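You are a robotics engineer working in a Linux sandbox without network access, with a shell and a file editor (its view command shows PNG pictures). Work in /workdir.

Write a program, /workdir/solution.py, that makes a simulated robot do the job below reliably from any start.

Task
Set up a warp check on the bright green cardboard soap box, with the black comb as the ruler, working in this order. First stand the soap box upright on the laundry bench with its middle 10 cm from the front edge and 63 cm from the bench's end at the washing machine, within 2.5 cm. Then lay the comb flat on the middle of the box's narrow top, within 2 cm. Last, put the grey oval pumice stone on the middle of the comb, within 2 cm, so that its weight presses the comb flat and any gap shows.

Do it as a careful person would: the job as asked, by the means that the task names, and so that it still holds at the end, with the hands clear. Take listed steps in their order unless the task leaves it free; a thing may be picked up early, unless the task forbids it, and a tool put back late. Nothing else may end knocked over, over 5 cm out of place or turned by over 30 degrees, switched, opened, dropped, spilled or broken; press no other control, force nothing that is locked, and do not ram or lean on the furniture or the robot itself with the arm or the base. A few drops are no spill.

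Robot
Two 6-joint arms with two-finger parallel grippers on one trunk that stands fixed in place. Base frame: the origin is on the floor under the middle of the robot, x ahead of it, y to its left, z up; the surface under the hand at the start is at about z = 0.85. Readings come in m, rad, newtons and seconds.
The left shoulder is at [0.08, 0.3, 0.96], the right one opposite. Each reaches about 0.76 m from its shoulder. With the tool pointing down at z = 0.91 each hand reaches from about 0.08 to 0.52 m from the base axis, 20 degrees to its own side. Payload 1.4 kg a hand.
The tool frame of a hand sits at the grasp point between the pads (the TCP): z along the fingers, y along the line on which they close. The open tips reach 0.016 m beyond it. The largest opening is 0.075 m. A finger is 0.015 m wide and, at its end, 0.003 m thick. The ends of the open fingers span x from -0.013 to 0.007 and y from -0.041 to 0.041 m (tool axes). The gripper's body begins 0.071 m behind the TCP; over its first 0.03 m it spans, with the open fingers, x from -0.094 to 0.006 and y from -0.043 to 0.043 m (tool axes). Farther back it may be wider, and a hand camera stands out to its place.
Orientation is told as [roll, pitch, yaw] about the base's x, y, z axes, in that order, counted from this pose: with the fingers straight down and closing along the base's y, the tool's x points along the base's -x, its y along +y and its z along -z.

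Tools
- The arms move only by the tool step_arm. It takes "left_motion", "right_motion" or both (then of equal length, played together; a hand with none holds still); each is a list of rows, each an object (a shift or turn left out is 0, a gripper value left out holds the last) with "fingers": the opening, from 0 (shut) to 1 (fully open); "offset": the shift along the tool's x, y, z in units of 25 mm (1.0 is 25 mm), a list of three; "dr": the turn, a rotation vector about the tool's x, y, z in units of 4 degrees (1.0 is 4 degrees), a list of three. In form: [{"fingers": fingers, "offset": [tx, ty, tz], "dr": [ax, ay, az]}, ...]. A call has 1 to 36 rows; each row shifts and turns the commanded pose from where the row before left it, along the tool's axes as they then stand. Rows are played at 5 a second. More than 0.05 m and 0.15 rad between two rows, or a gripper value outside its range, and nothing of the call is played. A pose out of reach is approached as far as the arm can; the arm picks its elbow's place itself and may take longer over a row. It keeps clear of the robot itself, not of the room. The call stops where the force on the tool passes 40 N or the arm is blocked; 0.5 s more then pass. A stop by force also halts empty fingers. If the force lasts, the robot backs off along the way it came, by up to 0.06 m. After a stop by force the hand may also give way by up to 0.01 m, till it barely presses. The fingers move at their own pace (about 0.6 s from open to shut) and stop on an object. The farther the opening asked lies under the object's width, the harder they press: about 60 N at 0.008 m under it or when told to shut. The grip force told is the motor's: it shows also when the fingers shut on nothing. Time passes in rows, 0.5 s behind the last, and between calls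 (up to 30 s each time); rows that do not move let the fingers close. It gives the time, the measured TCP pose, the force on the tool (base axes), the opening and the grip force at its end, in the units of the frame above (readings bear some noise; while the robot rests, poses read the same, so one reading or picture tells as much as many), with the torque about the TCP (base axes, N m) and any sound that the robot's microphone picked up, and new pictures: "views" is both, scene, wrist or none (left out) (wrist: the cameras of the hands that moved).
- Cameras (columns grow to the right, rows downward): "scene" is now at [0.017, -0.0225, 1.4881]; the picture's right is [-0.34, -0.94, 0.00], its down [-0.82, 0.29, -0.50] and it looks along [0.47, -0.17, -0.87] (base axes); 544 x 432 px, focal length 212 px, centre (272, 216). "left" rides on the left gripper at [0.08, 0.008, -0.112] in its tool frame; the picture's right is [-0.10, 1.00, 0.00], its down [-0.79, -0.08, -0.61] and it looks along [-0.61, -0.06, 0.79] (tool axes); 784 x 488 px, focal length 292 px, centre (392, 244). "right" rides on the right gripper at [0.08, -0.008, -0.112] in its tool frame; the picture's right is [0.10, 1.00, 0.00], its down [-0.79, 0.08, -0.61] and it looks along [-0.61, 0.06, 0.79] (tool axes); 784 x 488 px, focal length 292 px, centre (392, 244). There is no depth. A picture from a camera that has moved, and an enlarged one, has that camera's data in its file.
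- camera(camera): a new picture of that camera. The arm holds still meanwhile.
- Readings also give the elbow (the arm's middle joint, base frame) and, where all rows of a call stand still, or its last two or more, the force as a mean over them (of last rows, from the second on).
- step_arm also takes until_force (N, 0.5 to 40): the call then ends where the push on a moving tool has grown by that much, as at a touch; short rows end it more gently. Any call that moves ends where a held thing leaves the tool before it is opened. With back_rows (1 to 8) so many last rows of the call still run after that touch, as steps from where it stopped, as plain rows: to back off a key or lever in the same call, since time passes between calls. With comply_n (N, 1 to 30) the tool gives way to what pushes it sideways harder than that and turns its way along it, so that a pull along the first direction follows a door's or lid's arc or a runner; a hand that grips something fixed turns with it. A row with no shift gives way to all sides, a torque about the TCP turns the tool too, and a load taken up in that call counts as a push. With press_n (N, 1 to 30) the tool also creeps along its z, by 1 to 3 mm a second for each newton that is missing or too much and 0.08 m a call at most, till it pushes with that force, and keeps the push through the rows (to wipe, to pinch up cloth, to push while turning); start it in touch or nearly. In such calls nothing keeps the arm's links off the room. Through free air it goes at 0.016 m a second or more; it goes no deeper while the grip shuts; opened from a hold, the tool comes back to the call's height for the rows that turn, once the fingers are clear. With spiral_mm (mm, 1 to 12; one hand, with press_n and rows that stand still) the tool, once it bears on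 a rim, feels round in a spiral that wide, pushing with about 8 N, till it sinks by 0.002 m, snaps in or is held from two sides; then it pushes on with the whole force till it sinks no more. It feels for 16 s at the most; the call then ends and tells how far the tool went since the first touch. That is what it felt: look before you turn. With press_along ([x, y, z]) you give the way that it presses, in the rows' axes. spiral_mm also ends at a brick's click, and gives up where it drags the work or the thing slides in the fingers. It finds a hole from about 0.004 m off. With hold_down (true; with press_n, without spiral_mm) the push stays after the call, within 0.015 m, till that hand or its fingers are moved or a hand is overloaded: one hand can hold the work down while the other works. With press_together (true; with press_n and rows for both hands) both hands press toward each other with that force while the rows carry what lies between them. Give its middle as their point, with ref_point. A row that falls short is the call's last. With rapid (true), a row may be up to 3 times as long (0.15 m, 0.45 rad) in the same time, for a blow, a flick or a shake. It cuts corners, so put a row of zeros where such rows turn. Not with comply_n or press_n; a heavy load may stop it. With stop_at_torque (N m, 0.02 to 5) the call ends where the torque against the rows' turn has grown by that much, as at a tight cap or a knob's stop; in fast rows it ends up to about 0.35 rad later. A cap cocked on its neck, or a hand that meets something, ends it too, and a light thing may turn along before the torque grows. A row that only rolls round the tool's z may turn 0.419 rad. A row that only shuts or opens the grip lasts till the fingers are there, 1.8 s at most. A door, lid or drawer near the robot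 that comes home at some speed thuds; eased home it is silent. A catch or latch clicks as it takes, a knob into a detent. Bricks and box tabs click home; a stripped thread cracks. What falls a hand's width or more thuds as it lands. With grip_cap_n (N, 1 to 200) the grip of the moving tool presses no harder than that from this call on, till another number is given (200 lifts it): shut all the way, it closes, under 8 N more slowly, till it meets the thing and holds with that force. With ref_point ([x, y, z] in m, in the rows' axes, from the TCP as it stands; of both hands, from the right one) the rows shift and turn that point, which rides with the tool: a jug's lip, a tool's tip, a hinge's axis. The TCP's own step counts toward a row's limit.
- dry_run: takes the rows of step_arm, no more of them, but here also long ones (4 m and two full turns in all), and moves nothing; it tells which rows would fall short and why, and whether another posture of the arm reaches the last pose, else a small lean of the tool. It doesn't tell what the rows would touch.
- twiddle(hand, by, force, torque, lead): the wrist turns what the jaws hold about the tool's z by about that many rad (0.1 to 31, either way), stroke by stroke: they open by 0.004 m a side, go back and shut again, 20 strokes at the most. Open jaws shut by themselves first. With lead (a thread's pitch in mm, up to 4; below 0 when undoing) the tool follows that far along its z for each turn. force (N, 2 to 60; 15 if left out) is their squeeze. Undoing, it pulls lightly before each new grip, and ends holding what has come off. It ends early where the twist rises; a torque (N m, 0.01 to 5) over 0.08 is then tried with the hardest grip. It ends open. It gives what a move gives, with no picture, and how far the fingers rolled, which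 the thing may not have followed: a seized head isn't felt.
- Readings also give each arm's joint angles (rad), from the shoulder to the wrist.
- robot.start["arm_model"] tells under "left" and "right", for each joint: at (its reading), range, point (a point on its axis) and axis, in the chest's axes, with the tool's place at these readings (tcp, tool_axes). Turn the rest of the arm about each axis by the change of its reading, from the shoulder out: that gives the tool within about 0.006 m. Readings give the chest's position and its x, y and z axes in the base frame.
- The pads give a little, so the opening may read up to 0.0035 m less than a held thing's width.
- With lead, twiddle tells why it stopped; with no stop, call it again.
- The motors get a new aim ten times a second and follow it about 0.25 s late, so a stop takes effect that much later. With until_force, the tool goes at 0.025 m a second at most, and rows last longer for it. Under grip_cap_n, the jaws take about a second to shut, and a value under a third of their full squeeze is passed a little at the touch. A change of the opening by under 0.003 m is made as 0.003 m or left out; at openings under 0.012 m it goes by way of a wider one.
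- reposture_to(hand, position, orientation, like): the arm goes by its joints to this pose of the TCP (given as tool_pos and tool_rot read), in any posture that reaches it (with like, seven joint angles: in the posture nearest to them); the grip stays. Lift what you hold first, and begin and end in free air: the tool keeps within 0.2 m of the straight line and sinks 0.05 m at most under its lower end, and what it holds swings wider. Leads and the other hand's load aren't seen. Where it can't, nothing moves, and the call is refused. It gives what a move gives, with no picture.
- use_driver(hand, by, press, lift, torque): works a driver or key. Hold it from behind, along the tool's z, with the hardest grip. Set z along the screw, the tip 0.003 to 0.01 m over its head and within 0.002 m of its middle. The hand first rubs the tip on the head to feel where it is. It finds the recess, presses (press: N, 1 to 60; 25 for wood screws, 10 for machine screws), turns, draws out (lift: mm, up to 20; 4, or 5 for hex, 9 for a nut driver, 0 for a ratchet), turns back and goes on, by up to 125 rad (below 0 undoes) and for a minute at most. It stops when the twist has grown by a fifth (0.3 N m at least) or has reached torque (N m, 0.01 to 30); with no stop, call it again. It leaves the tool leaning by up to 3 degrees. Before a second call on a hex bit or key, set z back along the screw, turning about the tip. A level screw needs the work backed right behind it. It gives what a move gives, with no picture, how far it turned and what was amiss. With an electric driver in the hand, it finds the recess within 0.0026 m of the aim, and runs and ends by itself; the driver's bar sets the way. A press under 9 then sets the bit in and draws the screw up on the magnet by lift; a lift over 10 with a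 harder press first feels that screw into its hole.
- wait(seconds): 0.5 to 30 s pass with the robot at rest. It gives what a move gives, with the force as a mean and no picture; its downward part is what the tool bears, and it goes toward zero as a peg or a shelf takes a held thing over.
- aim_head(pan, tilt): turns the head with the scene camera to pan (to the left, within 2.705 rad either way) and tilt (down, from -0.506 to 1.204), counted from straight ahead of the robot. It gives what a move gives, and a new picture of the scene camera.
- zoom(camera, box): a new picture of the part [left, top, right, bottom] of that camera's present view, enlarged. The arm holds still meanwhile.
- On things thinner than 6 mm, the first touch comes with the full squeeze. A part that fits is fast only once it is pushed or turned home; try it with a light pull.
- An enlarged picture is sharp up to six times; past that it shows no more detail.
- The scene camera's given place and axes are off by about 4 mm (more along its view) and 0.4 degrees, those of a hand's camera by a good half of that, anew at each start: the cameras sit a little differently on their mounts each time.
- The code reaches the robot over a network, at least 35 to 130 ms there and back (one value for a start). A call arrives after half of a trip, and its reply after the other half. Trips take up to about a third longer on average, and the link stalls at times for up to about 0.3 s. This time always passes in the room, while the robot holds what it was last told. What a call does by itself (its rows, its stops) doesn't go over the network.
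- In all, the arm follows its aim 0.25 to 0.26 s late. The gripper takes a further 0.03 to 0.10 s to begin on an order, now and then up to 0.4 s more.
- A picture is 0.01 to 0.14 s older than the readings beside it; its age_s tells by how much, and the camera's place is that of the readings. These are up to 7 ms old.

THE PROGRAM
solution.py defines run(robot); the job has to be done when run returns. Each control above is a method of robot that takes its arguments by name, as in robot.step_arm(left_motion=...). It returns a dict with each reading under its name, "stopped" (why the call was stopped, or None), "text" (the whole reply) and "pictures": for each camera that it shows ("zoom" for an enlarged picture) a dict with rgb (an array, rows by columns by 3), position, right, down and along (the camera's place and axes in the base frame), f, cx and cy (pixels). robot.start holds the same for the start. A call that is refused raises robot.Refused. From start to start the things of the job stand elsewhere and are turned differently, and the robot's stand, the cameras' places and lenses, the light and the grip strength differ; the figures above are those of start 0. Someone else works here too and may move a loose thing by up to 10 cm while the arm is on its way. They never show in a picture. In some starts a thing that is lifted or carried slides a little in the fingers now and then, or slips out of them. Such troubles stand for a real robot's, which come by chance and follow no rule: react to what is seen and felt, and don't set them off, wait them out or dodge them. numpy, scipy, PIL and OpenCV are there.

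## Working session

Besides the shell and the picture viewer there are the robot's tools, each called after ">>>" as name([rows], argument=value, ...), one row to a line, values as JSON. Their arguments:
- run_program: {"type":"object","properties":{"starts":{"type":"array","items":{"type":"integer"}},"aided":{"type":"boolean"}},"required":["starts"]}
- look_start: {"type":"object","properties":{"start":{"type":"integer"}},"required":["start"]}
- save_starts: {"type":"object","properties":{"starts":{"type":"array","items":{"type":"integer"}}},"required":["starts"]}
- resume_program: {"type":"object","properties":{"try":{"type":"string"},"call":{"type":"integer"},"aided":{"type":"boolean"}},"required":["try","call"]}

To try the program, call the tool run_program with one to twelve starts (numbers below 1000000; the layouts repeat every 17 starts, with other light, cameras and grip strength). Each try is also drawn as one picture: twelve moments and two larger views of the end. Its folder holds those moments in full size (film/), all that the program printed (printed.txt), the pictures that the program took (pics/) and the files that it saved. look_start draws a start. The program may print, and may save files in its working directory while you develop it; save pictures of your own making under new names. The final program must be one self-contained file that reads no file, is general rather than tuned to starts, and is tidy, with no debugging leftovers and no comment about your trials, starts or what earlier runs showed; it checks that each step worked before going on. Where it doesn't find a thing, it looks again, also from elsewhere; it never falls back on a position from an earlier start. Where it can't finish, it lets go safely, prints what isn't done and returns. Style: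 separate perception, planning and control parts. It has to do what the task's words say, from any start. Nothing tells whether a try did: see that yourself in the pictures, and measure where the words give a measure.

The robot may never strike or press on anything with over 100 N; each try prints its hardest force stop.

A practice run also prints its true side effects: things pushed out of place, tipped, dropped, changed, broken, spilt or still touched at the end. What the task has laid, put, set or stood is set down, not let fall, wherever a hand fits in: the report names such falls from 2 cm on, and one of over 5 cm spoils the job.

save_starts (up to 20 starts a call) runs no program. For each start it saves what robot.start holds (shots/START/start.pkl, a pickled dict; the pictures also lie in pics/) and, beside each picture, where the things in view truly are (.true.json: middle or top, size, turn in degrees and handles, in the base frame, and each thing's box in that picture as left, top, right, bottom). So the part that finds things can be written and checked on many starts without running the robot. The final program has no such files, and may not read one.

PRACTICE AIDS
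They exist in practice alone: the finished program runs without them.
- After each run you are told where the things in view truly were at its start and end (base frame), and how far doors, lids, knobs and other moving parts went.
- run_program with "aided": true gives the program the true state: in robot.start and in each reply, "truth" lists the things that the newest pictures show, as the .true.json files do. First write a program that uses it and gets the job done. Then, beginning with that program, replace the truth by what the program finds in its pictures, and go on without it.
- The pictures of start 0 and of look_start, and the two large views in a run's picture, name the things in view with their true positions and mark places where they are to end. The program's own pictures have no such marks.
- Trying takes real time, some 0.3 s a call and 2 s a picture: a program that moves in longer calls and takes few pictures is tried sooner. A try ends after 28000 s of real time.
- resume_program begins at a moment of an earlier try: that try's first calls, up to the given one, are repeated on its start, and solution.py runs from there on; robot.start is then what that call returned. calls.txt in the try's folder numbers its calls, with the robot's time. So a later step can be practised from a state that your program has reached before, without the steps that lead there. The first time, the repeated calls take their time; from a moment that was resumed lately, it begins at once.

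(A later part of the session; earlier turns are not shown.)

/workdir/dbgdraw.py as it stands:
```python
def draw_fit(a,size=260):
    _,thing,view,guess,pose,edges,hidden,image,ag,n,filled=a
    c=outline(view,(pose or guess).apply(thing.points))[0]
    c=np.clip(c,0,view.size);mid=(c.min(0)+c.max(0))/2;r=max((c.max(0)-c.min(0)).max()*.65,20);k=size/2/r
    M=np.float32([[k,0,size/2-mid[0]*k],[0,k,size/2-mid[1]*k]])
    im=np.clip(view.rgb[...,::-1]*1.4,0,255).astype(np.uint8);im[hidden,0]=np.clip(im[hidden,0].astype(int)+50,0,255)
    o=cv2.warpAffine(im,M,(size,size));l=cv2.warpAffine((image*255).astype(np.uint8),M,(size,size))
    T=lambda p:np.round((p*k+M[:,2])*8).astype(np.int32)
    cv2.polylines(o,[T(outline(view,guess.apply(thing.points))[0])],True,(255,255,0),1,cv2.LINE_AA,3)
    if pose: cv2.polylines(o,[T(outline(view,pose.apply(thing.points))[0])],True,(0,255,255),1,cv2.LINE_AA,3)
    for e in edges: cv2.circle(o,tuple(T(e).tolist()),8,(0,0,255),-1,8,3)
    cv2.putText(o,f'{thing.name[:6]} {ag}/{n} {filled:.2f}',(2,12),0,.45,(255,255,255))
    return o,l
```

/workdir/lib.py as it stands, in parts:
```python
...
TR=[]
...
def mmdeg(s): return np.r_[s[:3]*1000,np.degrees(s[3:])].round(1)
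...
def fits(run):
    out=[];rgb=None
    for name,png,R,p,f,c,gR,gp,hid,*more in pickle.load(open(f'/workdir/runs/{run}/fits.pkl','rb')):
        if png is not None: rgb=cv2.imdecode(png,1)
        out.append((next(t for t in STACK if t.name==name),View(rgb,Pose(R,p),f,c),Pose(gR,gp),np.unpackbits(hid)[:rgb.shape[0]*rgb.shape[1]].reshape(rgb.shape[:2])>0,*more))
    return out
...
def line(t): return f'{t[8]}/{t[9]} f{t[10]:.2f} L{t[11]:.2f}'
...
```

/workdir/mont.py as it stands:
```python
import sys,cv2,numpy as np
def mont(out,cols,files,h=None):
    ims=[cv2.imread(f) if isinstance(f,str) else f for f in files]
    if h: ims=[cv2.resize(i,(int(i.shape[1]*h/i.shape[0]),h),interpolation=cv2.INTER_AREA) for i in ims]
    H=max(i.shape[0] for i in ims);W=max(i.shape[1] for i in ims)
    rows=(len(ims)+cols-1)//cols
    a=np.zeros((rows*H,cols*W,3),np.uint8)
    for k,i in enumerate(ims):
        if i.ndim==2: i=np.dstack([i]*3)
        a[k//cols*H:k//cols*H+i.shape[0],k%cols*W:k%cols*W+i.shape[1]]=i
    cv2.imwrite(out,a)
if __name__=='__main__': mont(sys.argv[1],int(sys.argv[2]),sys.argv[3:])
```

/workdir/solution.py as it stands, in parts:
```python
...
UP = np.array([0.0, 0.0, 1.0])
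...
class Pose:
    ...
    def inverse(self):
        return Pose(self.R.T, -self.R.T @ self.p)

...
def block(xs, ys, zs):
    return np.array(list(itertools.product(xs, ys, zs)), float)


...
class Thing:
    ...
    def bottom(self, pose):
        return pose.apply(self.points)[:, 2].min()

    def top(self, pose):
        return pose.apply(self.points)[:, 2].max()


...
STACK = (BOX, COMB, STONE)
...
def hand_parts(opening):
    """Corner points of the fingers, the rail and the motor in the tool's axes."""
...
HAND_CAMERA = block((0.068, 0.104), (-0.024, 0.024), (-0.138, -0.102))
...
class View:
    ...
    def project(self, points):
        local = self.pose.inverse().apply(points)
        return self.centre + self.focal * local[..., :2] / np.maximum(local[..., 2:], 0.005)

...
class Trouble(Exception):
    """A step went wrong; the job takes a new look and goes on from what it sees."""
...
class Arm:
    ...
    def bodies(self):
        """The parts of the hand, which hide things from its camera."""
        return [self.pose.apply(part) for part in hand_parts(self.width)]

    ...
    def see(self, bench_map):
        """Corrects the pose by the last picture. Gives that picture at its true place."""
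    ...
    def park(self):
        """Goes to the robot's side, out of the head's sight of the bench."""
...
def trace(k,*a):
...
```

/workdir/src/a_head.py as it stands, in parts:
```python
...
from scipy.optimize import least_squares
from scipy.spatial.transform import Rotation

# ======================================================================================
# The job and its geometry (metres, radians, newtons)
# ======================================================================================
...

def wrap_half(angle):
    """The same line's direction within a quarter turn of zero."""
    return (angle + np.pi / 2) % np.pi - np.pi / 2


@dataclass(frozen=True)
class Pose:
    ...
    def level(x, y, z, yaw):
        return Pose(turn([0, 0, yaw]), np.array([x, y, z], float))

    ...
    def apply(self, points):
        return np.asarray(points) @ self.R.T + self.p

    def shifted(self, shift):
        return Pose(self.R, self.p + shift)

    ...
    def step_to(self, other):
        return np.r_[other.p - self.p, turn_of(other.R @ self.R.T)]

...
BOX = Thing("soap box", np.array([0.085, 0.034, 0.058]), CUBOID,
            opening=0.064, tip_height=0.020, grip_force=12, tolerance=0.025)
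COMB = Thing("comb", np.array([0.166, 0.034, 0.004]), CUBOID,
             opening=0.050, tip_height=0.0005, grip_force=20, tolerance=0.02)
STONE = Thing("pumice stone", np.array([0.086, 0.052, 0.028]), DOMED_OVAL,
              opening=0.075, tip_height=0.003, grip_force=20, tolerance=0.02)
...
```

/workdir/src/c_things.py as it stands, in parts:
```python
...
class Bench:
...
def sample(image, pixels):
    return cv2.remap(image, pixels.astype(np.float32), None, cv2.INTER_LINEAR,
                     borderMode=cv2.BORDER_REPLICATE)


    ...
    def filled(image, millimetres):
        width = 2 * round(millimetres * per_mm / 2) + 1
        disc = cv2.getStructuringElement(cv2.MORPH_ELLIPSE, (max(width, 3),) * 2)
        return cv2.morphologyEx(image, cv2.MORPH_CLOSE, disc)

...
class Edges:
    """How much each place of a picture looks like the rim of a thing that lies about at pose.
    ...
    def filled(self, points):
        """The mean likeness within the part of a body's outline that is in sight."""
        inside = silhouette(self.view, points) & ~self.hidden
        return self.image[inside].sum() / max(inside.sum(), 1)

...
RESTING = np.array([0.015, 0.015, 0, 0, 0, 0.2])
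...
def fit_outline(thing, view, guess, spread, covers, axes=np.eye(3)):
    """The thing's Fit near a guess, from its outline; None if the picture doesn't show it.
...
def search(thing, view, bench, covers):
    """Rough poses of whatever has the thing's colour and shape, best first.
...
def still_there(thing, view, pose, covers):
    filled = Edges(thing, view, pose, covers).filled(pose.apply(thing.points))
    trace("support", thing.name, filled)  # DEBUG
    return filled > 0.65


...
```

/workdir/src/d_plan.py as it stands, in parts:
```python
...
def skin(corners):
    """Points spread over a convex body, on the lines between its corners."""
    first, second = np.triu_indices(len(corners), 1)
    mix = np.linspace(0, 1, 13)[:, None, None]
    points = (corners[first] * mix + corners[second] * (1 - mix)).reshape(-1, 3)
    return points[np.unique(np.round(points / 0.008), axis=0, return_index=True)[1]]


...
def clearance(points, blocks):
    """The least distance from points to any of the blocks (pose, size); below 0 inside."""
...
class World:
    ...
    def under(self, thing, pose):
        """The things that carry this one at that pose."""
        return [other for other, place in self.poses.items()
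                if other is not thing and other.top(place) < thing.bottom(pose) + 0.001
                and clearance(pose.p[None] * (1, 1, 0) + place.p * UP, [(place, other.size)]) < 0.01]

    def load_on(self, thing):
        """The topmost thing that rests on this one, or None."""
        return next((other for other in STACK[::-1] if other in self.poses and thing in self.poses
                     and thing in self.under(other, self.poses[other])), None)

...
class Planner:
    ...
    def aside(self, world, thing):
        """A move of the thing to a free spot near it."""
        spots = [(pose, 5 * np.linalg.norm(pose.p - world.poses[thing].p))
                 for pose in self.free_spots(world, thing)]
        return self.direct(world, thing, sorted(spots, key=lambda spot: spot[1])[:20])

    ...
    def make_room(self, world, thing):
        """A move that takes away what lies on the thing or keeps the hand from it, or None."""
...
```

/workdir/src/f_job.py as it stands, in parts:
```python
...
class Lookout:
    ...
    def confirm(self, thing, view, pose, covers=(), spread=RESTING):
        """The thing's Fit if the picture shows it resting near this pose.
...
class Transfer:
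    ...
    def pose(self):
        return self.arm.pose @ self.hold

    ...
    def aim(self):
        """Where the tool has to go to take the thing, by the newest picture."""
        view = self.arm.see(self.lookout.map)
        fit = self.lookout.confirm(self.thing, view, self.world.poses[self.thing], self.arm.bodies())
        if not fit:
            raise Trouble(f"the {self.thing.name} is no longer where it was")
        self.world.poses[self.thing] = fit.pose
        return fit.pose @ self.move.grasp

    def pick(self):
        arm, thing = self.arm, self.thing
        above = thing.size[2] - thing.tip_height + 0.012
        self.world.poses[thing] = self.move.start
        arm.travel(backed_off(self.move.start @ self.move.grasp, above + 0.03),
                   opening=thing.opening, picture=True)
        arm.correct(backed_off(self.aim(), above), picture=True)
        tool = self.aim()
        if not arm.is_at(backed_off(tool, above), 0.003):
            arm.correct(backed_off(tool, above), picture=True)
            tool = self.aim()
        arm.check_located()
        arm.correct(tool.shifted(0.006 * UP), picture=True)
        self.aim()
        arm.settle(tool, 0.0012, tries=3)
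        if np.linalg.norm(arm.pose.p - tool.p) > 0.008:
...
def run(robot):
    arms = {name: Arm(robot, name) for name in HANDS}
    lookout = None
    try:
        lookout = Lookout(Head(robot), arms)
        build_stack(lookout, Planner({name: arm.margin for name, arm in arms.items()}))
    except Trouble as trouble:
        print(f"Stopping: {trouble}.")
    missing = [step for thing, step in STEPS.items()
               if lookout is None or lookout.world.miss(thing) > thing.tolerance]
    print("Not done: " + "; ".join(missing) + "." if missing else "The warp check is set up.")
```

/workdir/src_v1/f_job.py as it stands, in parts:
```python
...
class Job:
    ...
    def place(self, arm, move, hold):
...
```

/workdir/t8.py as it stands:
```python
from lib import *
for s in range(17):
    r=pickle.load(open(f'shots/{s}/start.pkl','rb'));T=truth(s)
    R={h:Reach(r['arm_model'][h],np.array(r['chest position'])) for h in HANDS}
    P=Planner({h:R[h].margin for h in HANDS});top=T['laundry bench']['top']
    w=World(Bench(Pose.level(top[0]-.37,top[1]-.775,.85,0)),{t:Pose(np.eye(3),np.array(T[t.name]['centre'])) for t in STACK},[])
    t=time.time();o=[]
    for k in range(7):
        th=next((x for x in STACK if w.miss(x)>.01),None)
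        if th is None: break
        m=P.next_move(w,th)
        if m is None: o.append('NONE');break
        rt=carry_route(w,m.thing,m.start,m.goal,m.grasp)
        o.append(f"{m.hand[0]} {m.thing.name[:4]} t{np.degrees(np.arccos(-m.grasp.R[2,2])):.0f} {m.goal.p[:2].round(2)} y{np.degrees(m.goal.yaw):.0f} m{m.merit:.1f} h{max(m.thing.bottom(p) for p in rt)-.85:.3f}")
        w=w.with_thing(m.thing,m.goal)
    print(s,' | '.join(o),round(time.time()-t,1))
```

```bash
cd /workdir && cat > t26.py <<'E'
from lib import *
import re,os
for run in sorted(os.path.basename(r) for r in glob.glob('runs/010*')+glob.glob('runs/009*')):
    L=open(f'runs/{run}/log.txt').read().split('\n');F=fits(run)
    for n,l in enumerate(L):
        if 'SUPPORT' not in l: continue
        held=STONE if 'comb' in l else COMB
        kf=next(int(re.search(r'fit#(\d+)',q).group(1)) for q in L[n::-1] if 'fit#' in q and held.name in q)
        th,v,g,h,sp,axes,cov=F[kf]
        k=max(i for i,q in enumerate(L[:n]) if q.startswith('WORLD'))
        m=re.search(r'soap \[(.*?)\] y(\S+)',L[k]);pose=Pose.level(*eval(m.group(1)),np.radians(float(m.group(2))))
        covers=[*cov,g.apply(th.points)]
        r=fit_outline(BOX,v,pose,RESTING,covers);t=TR[-1]
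        s=f"{run[4:]} {held.name[:4]} {line(t)} {mmdeg(pose.step_to(t[4]))[[0,1,5]]} {bool(r)}"
        bad=[]
        for d in ((0,.02),(0,-.02),(.04,0),(-.04,0),(.06,0),(-.06,0)):
            q=pose.shifted(np.r_[d,0]);r=fit_outline(BOX,v,q,RESTING,covers)
            if r and np.linalg.norm(r.pose.p-q.p)<.007: bad.append((d,line(TR[-1])))
        print(s,bad)
E
python3 t26.py
```

```text
start10 comb 120/120 f0.92 L1.00 [0.3 0.3 1.2] True []
start10 pumi 27/95 f0.35 L0.08 [-1.7 -0.8  0.9] False []
start11 comb 120/120 f0.92 L1.00 [0.2 0.1 1.3] True []
start11 pumi 59/120 f0.38 L0.45 [ 0.2 -0.4 -0.4] False []
start13 comb 120/120 f0.95 L1.00 [ 0.1 -0.1  1.1] True []
start13 pumi 18/73 f0.30 L0.05 [-0.6  0.1 -0.9] False []
start14 comb 95/95 f0.92 L1.00 [ 0.3 -0.1  1. ] True []
start14 pumi 45/81 f0.48 L0.35 [ 0.2 -0.2 -0.3] True []
start15 comb 120/120 f0.92 L1.00 [0.5 0.2 1.2] True []
start15 pumi 61/106 f0.60 L0.48 [ 0.1 -0.7  0.3] True []
start6 comb 120/120 f0.95 L1.00 [0.2 0.1 1.1] True []
start6 pumi 74/120 f0.69 L0.46 [ 0.1 -0.9  0.5] True []
start6 pumi 51/102 f0.44 L0.44 [-0.1 -0.1 -0.4] False []
start8 comb 120/120 f0.94 L1.00 [ 0.2 -0.1  1.1] True []
start8 pumi 57/117 f0.39 L0.44 [ 0.3 -0.3 -0.6] False []
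start9 comb 112/112 f0.93 L1.00 [0.3 0.1 0.9] True []
start9 pumi 61/119 f0.40 L0.45 [ 0.3 -0.5 -0.6] False []
start16 comb 120/120 f0.92 L1.00 [0.4 0.1 1.3] True []
start16 pumi 57/120 f0.39 L0.41 [ 0.4 -0.5 -0.2] False []
start17 comb 55/55 f0.95 L1.00 [-1.3 -0.4  0.5] True []
start17 pumi 50/118 f0.35 L0.38 [-0.3 -0.5 -3.1] False []
start18 comb 113/113 f0.91 L1.00 [ 0.3 -0.1  1. ] True []
start18 pumi 65/115 f0.39 L0.47 [ 0.3 -0.4  0.1] False []
start19 comb 120/120 f0.94 L1.00 [0.2 0.1 0.9] True []
start19 pumi 58/116 f0.39 L0.45 [ 0.4 -0.5 -0.6] False []
start20 comb 120/120 f0.95 L1.00 [0.2 0.1 1. ] True []
start20 pumi 62/120 f0.35 L0.46 [-0.2 -0.2 -0.6] False []
start21 comb 118/118 f0.91 L1.00 [0.4 0.1 1.3] True []
start21 pumi 35/79 f0.33 L0.26 [ 0.7 -0.5  0.2] False []
start22 comb 97/97 f0.95 L1.00 [0.3 0.2 1. ] True []
start22 pumi 54/117 f0.35 L0.41 [ 0.4 -0.2 -1. ] False []
start23 comb 120/120 f0.94 L1.00 [ 0.3 -0.1  1.1] True []
start23 pumi 59/120 f0.34 L0.42 [ 0.5 -0.4 -0.8] False []
start24 comb 81/81 f0.95 L1.00 [0.1 0.2 1. ] True []
start24 pumi 80/120 f0.65 L0.56 [ 0.4 -0.8 -0.2] True []
start24 pumi 86/120 f0.65 L0.62 [ 0.4 -0.7 -0.5] True []
start24 pumi 57/119 f0.39 L0.42 [ 0.2 -0.5 -0.6] False []
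start25 comb 120/120 f0.95 L1.00 [ 0.2 -0.1  1.1] True []
start25 pumi 55/120 f0.40 L0.40 [ 0.1 -0.6  0.2] False []
start26 comb 114/114 f0.93 L1.00 [ 0.4 -0.1  1.1] True []
start26 pumi 59/118 f0.39 L0.45 [ 1.  -0.9 -0.1] False []
start27 comb 120/120 f0.92 L1.00 [0.3 0.2 1.1] True []
start27 pumi 45/120 f0.37 L0.35 [-0.1 -0.9  0.4] False []
```

```bash
cd /workdir && cat ed.py build.py && cp -r src src_v3 && python3 - <<'E'
import re
def sub(f,a,b):
    s=open(f).read();assert s.count(a)==1,(f,a,s.count(a));open(f,'w').write(s.replace(a,b))
sub('src/c_things.py','''    filled = Edges(thing, view, pose, covers).filled(pose.apply(thing.points))
    trace("support", thing.name, filled)  # DEBUG
    return filled > 0.65
''','''    """Whether the box or the comb is at this pose, as far as the place is in sight."""
    edges = Edges(thing, view, pose, covers)
    inside = block(*(np.linspace(-0.42, 0.42, count) for count in (19, 7, 5))) * thing.size
    pixels = view.project(pose.apply(inside))[None]
    seen = sample(edges.image, pixels)[sample(edges.blind, pixels) == 0]
    trace("support", thing.name, seen.mean())  # DEBUG
    if thing is BOX and len(seen) > 0.7 * len(inside):
        fit = fit_outline(thing, view, pose, RESTING, covers)
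        return fit is not None and np.linalg.norm(fit.pose.p - pose.p) < 0.006
    return len(seen) == 0 or seen.mean() > 0.65
''')
sub('src/f_job.py','''        print(f"Stopping: {trouble}.")
''','''        print(f"Stopping: {trouble}.")
    for arm in arms.values():
        with contextlib.suppress(Trouble):
            arm.park()
''')
E
python3 build.py final && awk 'length>100{print FILENAME": "FNR": "$0}' solution.py; python3 -m pyflakes solution.py 2>&1 | head; python3 -m pycodestyle --version; grep -n "trace\|DEBUG" solution.py
```

```text
def sub(f,a,b):
    f='/workdir/src/'+f
    s=open(f).read(); assert s.count(a)==1,(f,a,s.count(a)); open(f,'w').write(s.replace(a,b))
def cut(f,a,b,new):
    f='/workdir/src/'+f
    s=open(f).read(); assert s.count(a)==1,(f,a,s.count(a)); i=s.index(a); j=s.index(b,i) if b else len(s); open(f,'w').write(s[:i]+new+s[j:])
import glob,sys
s=''.join(open(f).read() for f in sorted(glob.glob('/workdir/src/[a-y]_*.py')))
if 'final' in sys.argv: s=''.join(l for l in s.splitlines(True) if not l.rstrip().endswith('# DEBUG'))
else: s+='\n\n'+open('/workdir/dbgdraw.py').read()+open('/workdir/dbgtail.py').read()+''.join(open(f).read() for f in sys.argv[1:])
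compile(s,'solution.py','exec');open('/workdir/solution.py','w').write(s)
solution.py: 866:     frames = [Pose.level(*axis[:2], 0, np.arctan2(*(pose.p - axis)[1::-1])) for pose in (start, end)]
solution.py: 889: HAND_SKIN = {thing: np.vstack([skin(part) for part in hand_parts(thing.opening)[:3] + [HAND_CAMERA]])
solution.py: 925:                 and clearance(pose.p[None] * (1, 1, 0) + place.p * UP, [(place, other.size)]) < 0.01]
solution.py: 1116:                 return self.aside(world, world.load_on(other) or other) or self.make_room(world, other)
solution.py: 1458:         fit = self.lookout.confirm(self.thing, view, self.world.poses[self.thing], self.arm.bodies())
python3.13: No module named pyflakes
python3.13: No module named pycodestyle
```

```bash
cd /workdir && python3 - <<'E'
from ed import *
sub('d_plan.py','''    frames = [Pose.level(*axis[:2], 0, np.arctan2(*(pose.p - axis)[1::-1])) for pose in (start, end)]
    local = [frame.inverse() @ pose for frame, pose in zip(frames, (start, end))]
''','''    ends = (start, end)
    frames = [Pose.level(*axis[:2], 0, np.arctan2(*(pose.p - axis)[1::-1])) for pose in ends]
    local = [frame.inverse() @ pose for frame, pose in zip(frames, ends)]
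''')
sub('d_plan.py','''HAND_SKIN = {thing: np.vstack([skin(part) for part in hand_parts(thing.opening)[:3] + [HAND_CAMERA]])
             for thing in STACK}
''','''def hand_skin(opening):
    return np.vstack([skin(part) for part in [*hand_parts(opening)[:3], HAND_CAMERA]])


HAND_SKIN = {thing: hand_skin(thing.opening) for thing in STACK}
''')
sub('d_plan.py','''        return [other for other, place in self.poses.items()
                if other is not thing and other.top(place) < thing.bottom(pose) + 0.001
                and clearance(pose.p[None] * (1, 1, 0) + place.p * UP, [(place, other.size)]) < 0.01]
''','''        plumb = pose.p[None] * (1, 1, 0)
        return [other for other, place in self.poses.items()
                if other is not thing and other.top(place) < thing.bottom(pose) + 0.001
                and clearance(plumb + place.p * UP, [(place, other.size)]) < 0.01]
''')
sub('d_plan.py','''                return self.aside(world, world.load_on(other) or other) or self.make_room(world, other)
''','''                return (self.aside(world, world.load_on(other) or other)
                        or self.make_room(world, other))
''')
sub('f_job.py','''        view = self.arm.see(self.lookout.map)
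        fit = self.lookout.confirm(self.thing, view, self.world.poses[self.thing], self.arm.bodies())
        if not fit:
            raise Trouble(f"the {self.thing.name} is no longer where it was")
        self.world.poses[self.thing] = fit.pose
''','''        arm, thing = self.arm, self.thing
        view = arm.see(self.lookout.map)
        fit = self.lookout.confirm(thing, view, self.world.poses[thing], arm.bodies())
        if not fit:
            raise Trouble(f"the {thing.name} is no longer where it was")
        self.world.poses[thing] = fit.pose
''')
E
python3 build.py final && awk 'length>100{print FILENAME": "FNR": "$0}' solution.py
cat > unused.py <<'E'
import ast,re,collections
s=open('solution.py').read();t=ast.parse(s)
names=collections.Counter(re.findall(r'[A-Za-z_]\w*',s))
for n in ast.walk(t):
    ds=[]
    if isinstance(n,(ast.FunctionDef,ast.ClassDef)): ds=[n.name]
    elif isinstance(n,(ast.Import,ast.ImportFrom)): ds=[a.asname or a.name for a in n.names]
    elif isinstance(n,ast.Name) and isinstance(n.ctx,ast.Store): ds=[n.id]
    elif isinstance(n,ast.Attribute) and isinstance(n.ctx,ast.Store): ds=[n.attr]
    for d in ds:
        if names[d]<2: print('unused',d,n.lineno)
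for f in ast.walk(t):
    if isinstance(f,ast.FunctionDef):
        st={n.id for n in ast.walk(f) if isinstance(n,ast.Name) and isinstance(n.ctx,ast.Store)}|{a.arg for a in f.args.args}
        ld={n.id for n in ast.walk(f) if isinstance(n,ast.Name) and isinstance(n.ctx,ast.Load)}
        if st-ld-{'_','self'}: print(f.name,st-ld-{'_','self'})
E
python3 unused.py; grep -n -B3 -A1 "^# =====" solution.py | sed -n 1,200p | cat -A | grep -c . ; python3 - <<'E'
L=open('/workdir/solution.py').read().split('\n')
for i,l in enumerate(L):
    if (l.startswith('def ') or l.startswith('class ') or l.startswith('@')) and not L[i-1].startswith('@') and (L[i-1] or L[i-2]): print('blank before',i+1,l)
    if l.startswith('# ====') and not L[i-1].startswith('#') and (L[i-1] or L[i-2]): print('blank before hdr',i+1)
    if not l and i>2 and not L[i-1] and not L[i-2]: print('3 blanks',i+1)
E
```

```text
unused wrap_half 40
unused __matmul__ 54
63
blank before hdr 18
```

```bash
cd /workdir && python3 - <<'E'
from ed import *
sub('a_head.py','''def wrap_half(angle):
    """The same line's direction within a quarter turn of zero."""
    return (angle + np.pi / 2) % np.pi - np.pi / 2


''','')
sub('a_head.py','''from scipy.spatial.transform import Rotation

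# ====''','''from scipy.spatial.transform import Rotation


# ====''')
E
grep -n wrap_half *.py src/*.py | head; python3 build.py && timeout 500 python3 t8.py 2>&1 | tail -20 | cut -c1-200
```

```text
sol_keep.py:39:def wrap_half(angle):
solution.py:40:def wrap_half(angle):
0 r soap t42 [ 0.45 -0.15] y0 m-1.1 h0.023 | r comb t15 [ 0.45 -0.15] y0 m-0.2 h0.083 | l pumi t22 [ 0.42 -0.01] y0 m0.0 h0.023 | r pumi t22 [ 0.45 -0.15] y0 m0.0 h0.088 0.7
1 r soap t22 [ 0.45 -0.2 ] y0 m0.0 h0.023 | r comb t22 [ 0.45 -0.2 ] y0 m0.0 h0.083 | l pumi t29 [0.42 0.02] y0 m-0.2 h0.023 | r pumi t22 [ 0.45 -0.2 ] y0 m0.0 h0.088 0.2
2 r soap t22 [ 0.4  -0.15] y0 m0.0 h0.023 | r comb t22 [ 0.4  -0.15] y0 m0.0 h0.083 | l pumi t22 [ 0.37 -0.01] y0 m0.0 h0.023 | r pumi t22 [ 0.4  -0.15] y0 m0.0 h0.088 0.2
3 r soap t22 [ 0.45 -0.15] y0 m-0.2 h0.023 | r comb t22 [ 0.45 -0.15] y0 m0.0 h0.083 | l pumi t22 [ 0.42 -0.01] y0 m0.0 h0.023 | r pumi t22 [ 0.45 -0.15] y0 m0.0 h0.088 0.2
4 r soap t29 [ 0.45 -0.2 ] y0 m-0.3 h0.023 | r comb t22 [ 0.45 -0.2 ] y0 m0.0 h0.083 | l pumi t22 [0.42 0.02] y0 m0.0 h0.023 | r pumi t22 [ 0.45 -0.2 ] y0 m0.0 h0.088 0.2
5 r soap t22 [ 0.45 -0.15] y0 m0.0 h0.023 | r comb t22 [ 0.45 -0.15] y0 m0.0 h0.083 | l pumi t22 [ 0.42 -0.01] y0 m0.0 h0.023 | r pumi t22 [ 0.45 -0.15] y0 m0.0 h0.088 0.2
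6 r soap t22 [ 0.45 -0.15] y0 m-0.0 h0.023 | r comb t22 [ 0.45 -0.15] y0 m0.0 h0.083 | l pumi t22 [ 0.42 -0.01] y0 m0.0 h0.023 | r pumi t22 [ 0.45 -0.15] y0 m0.0 h0.088 0.2
7 r soap t22 [ 0.4 -0.1] y0 m0.0 h0.023 | r comb t22 [ 0.4 -0.1] y0 m0.0 h0.083 | l pumi t22 [0.37 0.04] y0 m0.0 h0.023 | r pumi t22 [ 0.4 -0.1] y0 m0.0 h0.088 0.2
8 r soap t36 [ 0.5  -0.15] y0 m-0.7 h0.023 | r comb t22 [ 0.5  -0.15] y0 m0.0 h0.083 | l pumi t22 [ 0.47 -0.01] y0 m-0.1 h0.023 | r pumi t22 [ 0.5  -0.15] y0 m0.0 h0.088 0.3
9 r soap t29 [ 0.45 -0.15] y0 m-0.2 h0.023 | r comb t22 [ 0.45 -0.15] y0 m-1.7 h0.083 | l pumi t22 [ 0.42 -0.01] y0 m-0.0 h0.023 | r pumi t22 [ 0.45 -0.15] y0 m0.0 h0.088 0.6
10 r soap t29 [ 0.4 -0.1] y0 m-0.2 h0.023 | r comb t22 [ 0.4 -0.1] y0 m0.0 h0.083 | l pumi t22 [0.37 0.04] y0 m0.0 h0.023 | r pumi t22 [ 0.4 -0.1] y0 m0.0 h0.088 0.3
11 r soap t36 [ 0.45 -0.15] y0 m-0.7 h0.023 | r comb t22 [ 0.45 -0.15] y0 m0.0 h0.083 | l pumi t22 [ 0.42 -0.01] y0 m0.0 h0.023 | r pumi t22 [ 0.45 -0.15] y0 m0.0 h0.088 0.2
12 r soap t42 [ 0.5 -0.2] y0 m-1.1 h0.023 | r comb t22 [ 0.5 -0.2] y0 m0.0 h0.083 | l pumi t22 [0.47 0.02] y0 m0.0 h0.023 | r pumi t29 [ 0.5 -0.2] y0 m-0.2 h0.088 0.6
13 r soap t42 [ 0.5  -0.15] y0 m-1.1 h0.023 | r comb t22 [ 0.5  -0.15] y0 m0.0 h0.083 | l pumi t22 [ 0.47 -0.01] y0 m-0.1 h0.023 | r pumi t22 [ 0.5  -0.15] y0 m0.0 h0.088 0.8
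14 r soap t22 [ 0.45 -0.2 ] y0 m0.0 h0.023 | r comb t22 [ 0.45 -0.2 ] y0 m0.0 h0.083 | l pumi t22 [0.42 0.02] y0 m0.0 h0.023 | r pumi t22 [ 0.45 -0.2 ] y0 m0.0 h0.088 0.2
15 r soap t36 [ 0.45 -0.1 ] y0 m-0.9 h0.023 | r comb t15 [ 0.45 -0.1 ] y0 m-0.4 h0.083 | l pumi t22 [0.42 0.04] y0 m0.0 h0.023 | r pumi t22 [ 0.45 -0.1 ] y0 m0.0 h0.088 0.3
16 r soap t22 [ 0.45 -0.15] y0 m0.0 h0.023 | r comb t22 [ 0.45 -0.15] y0 m0.0 h0.083 | l pumi t22 [ 0.42 -0.01] y0 m0.0 h0.023 | r pumi t22 [ 0.45 -0.15] y0 m0.0 h0.088 0.2
```

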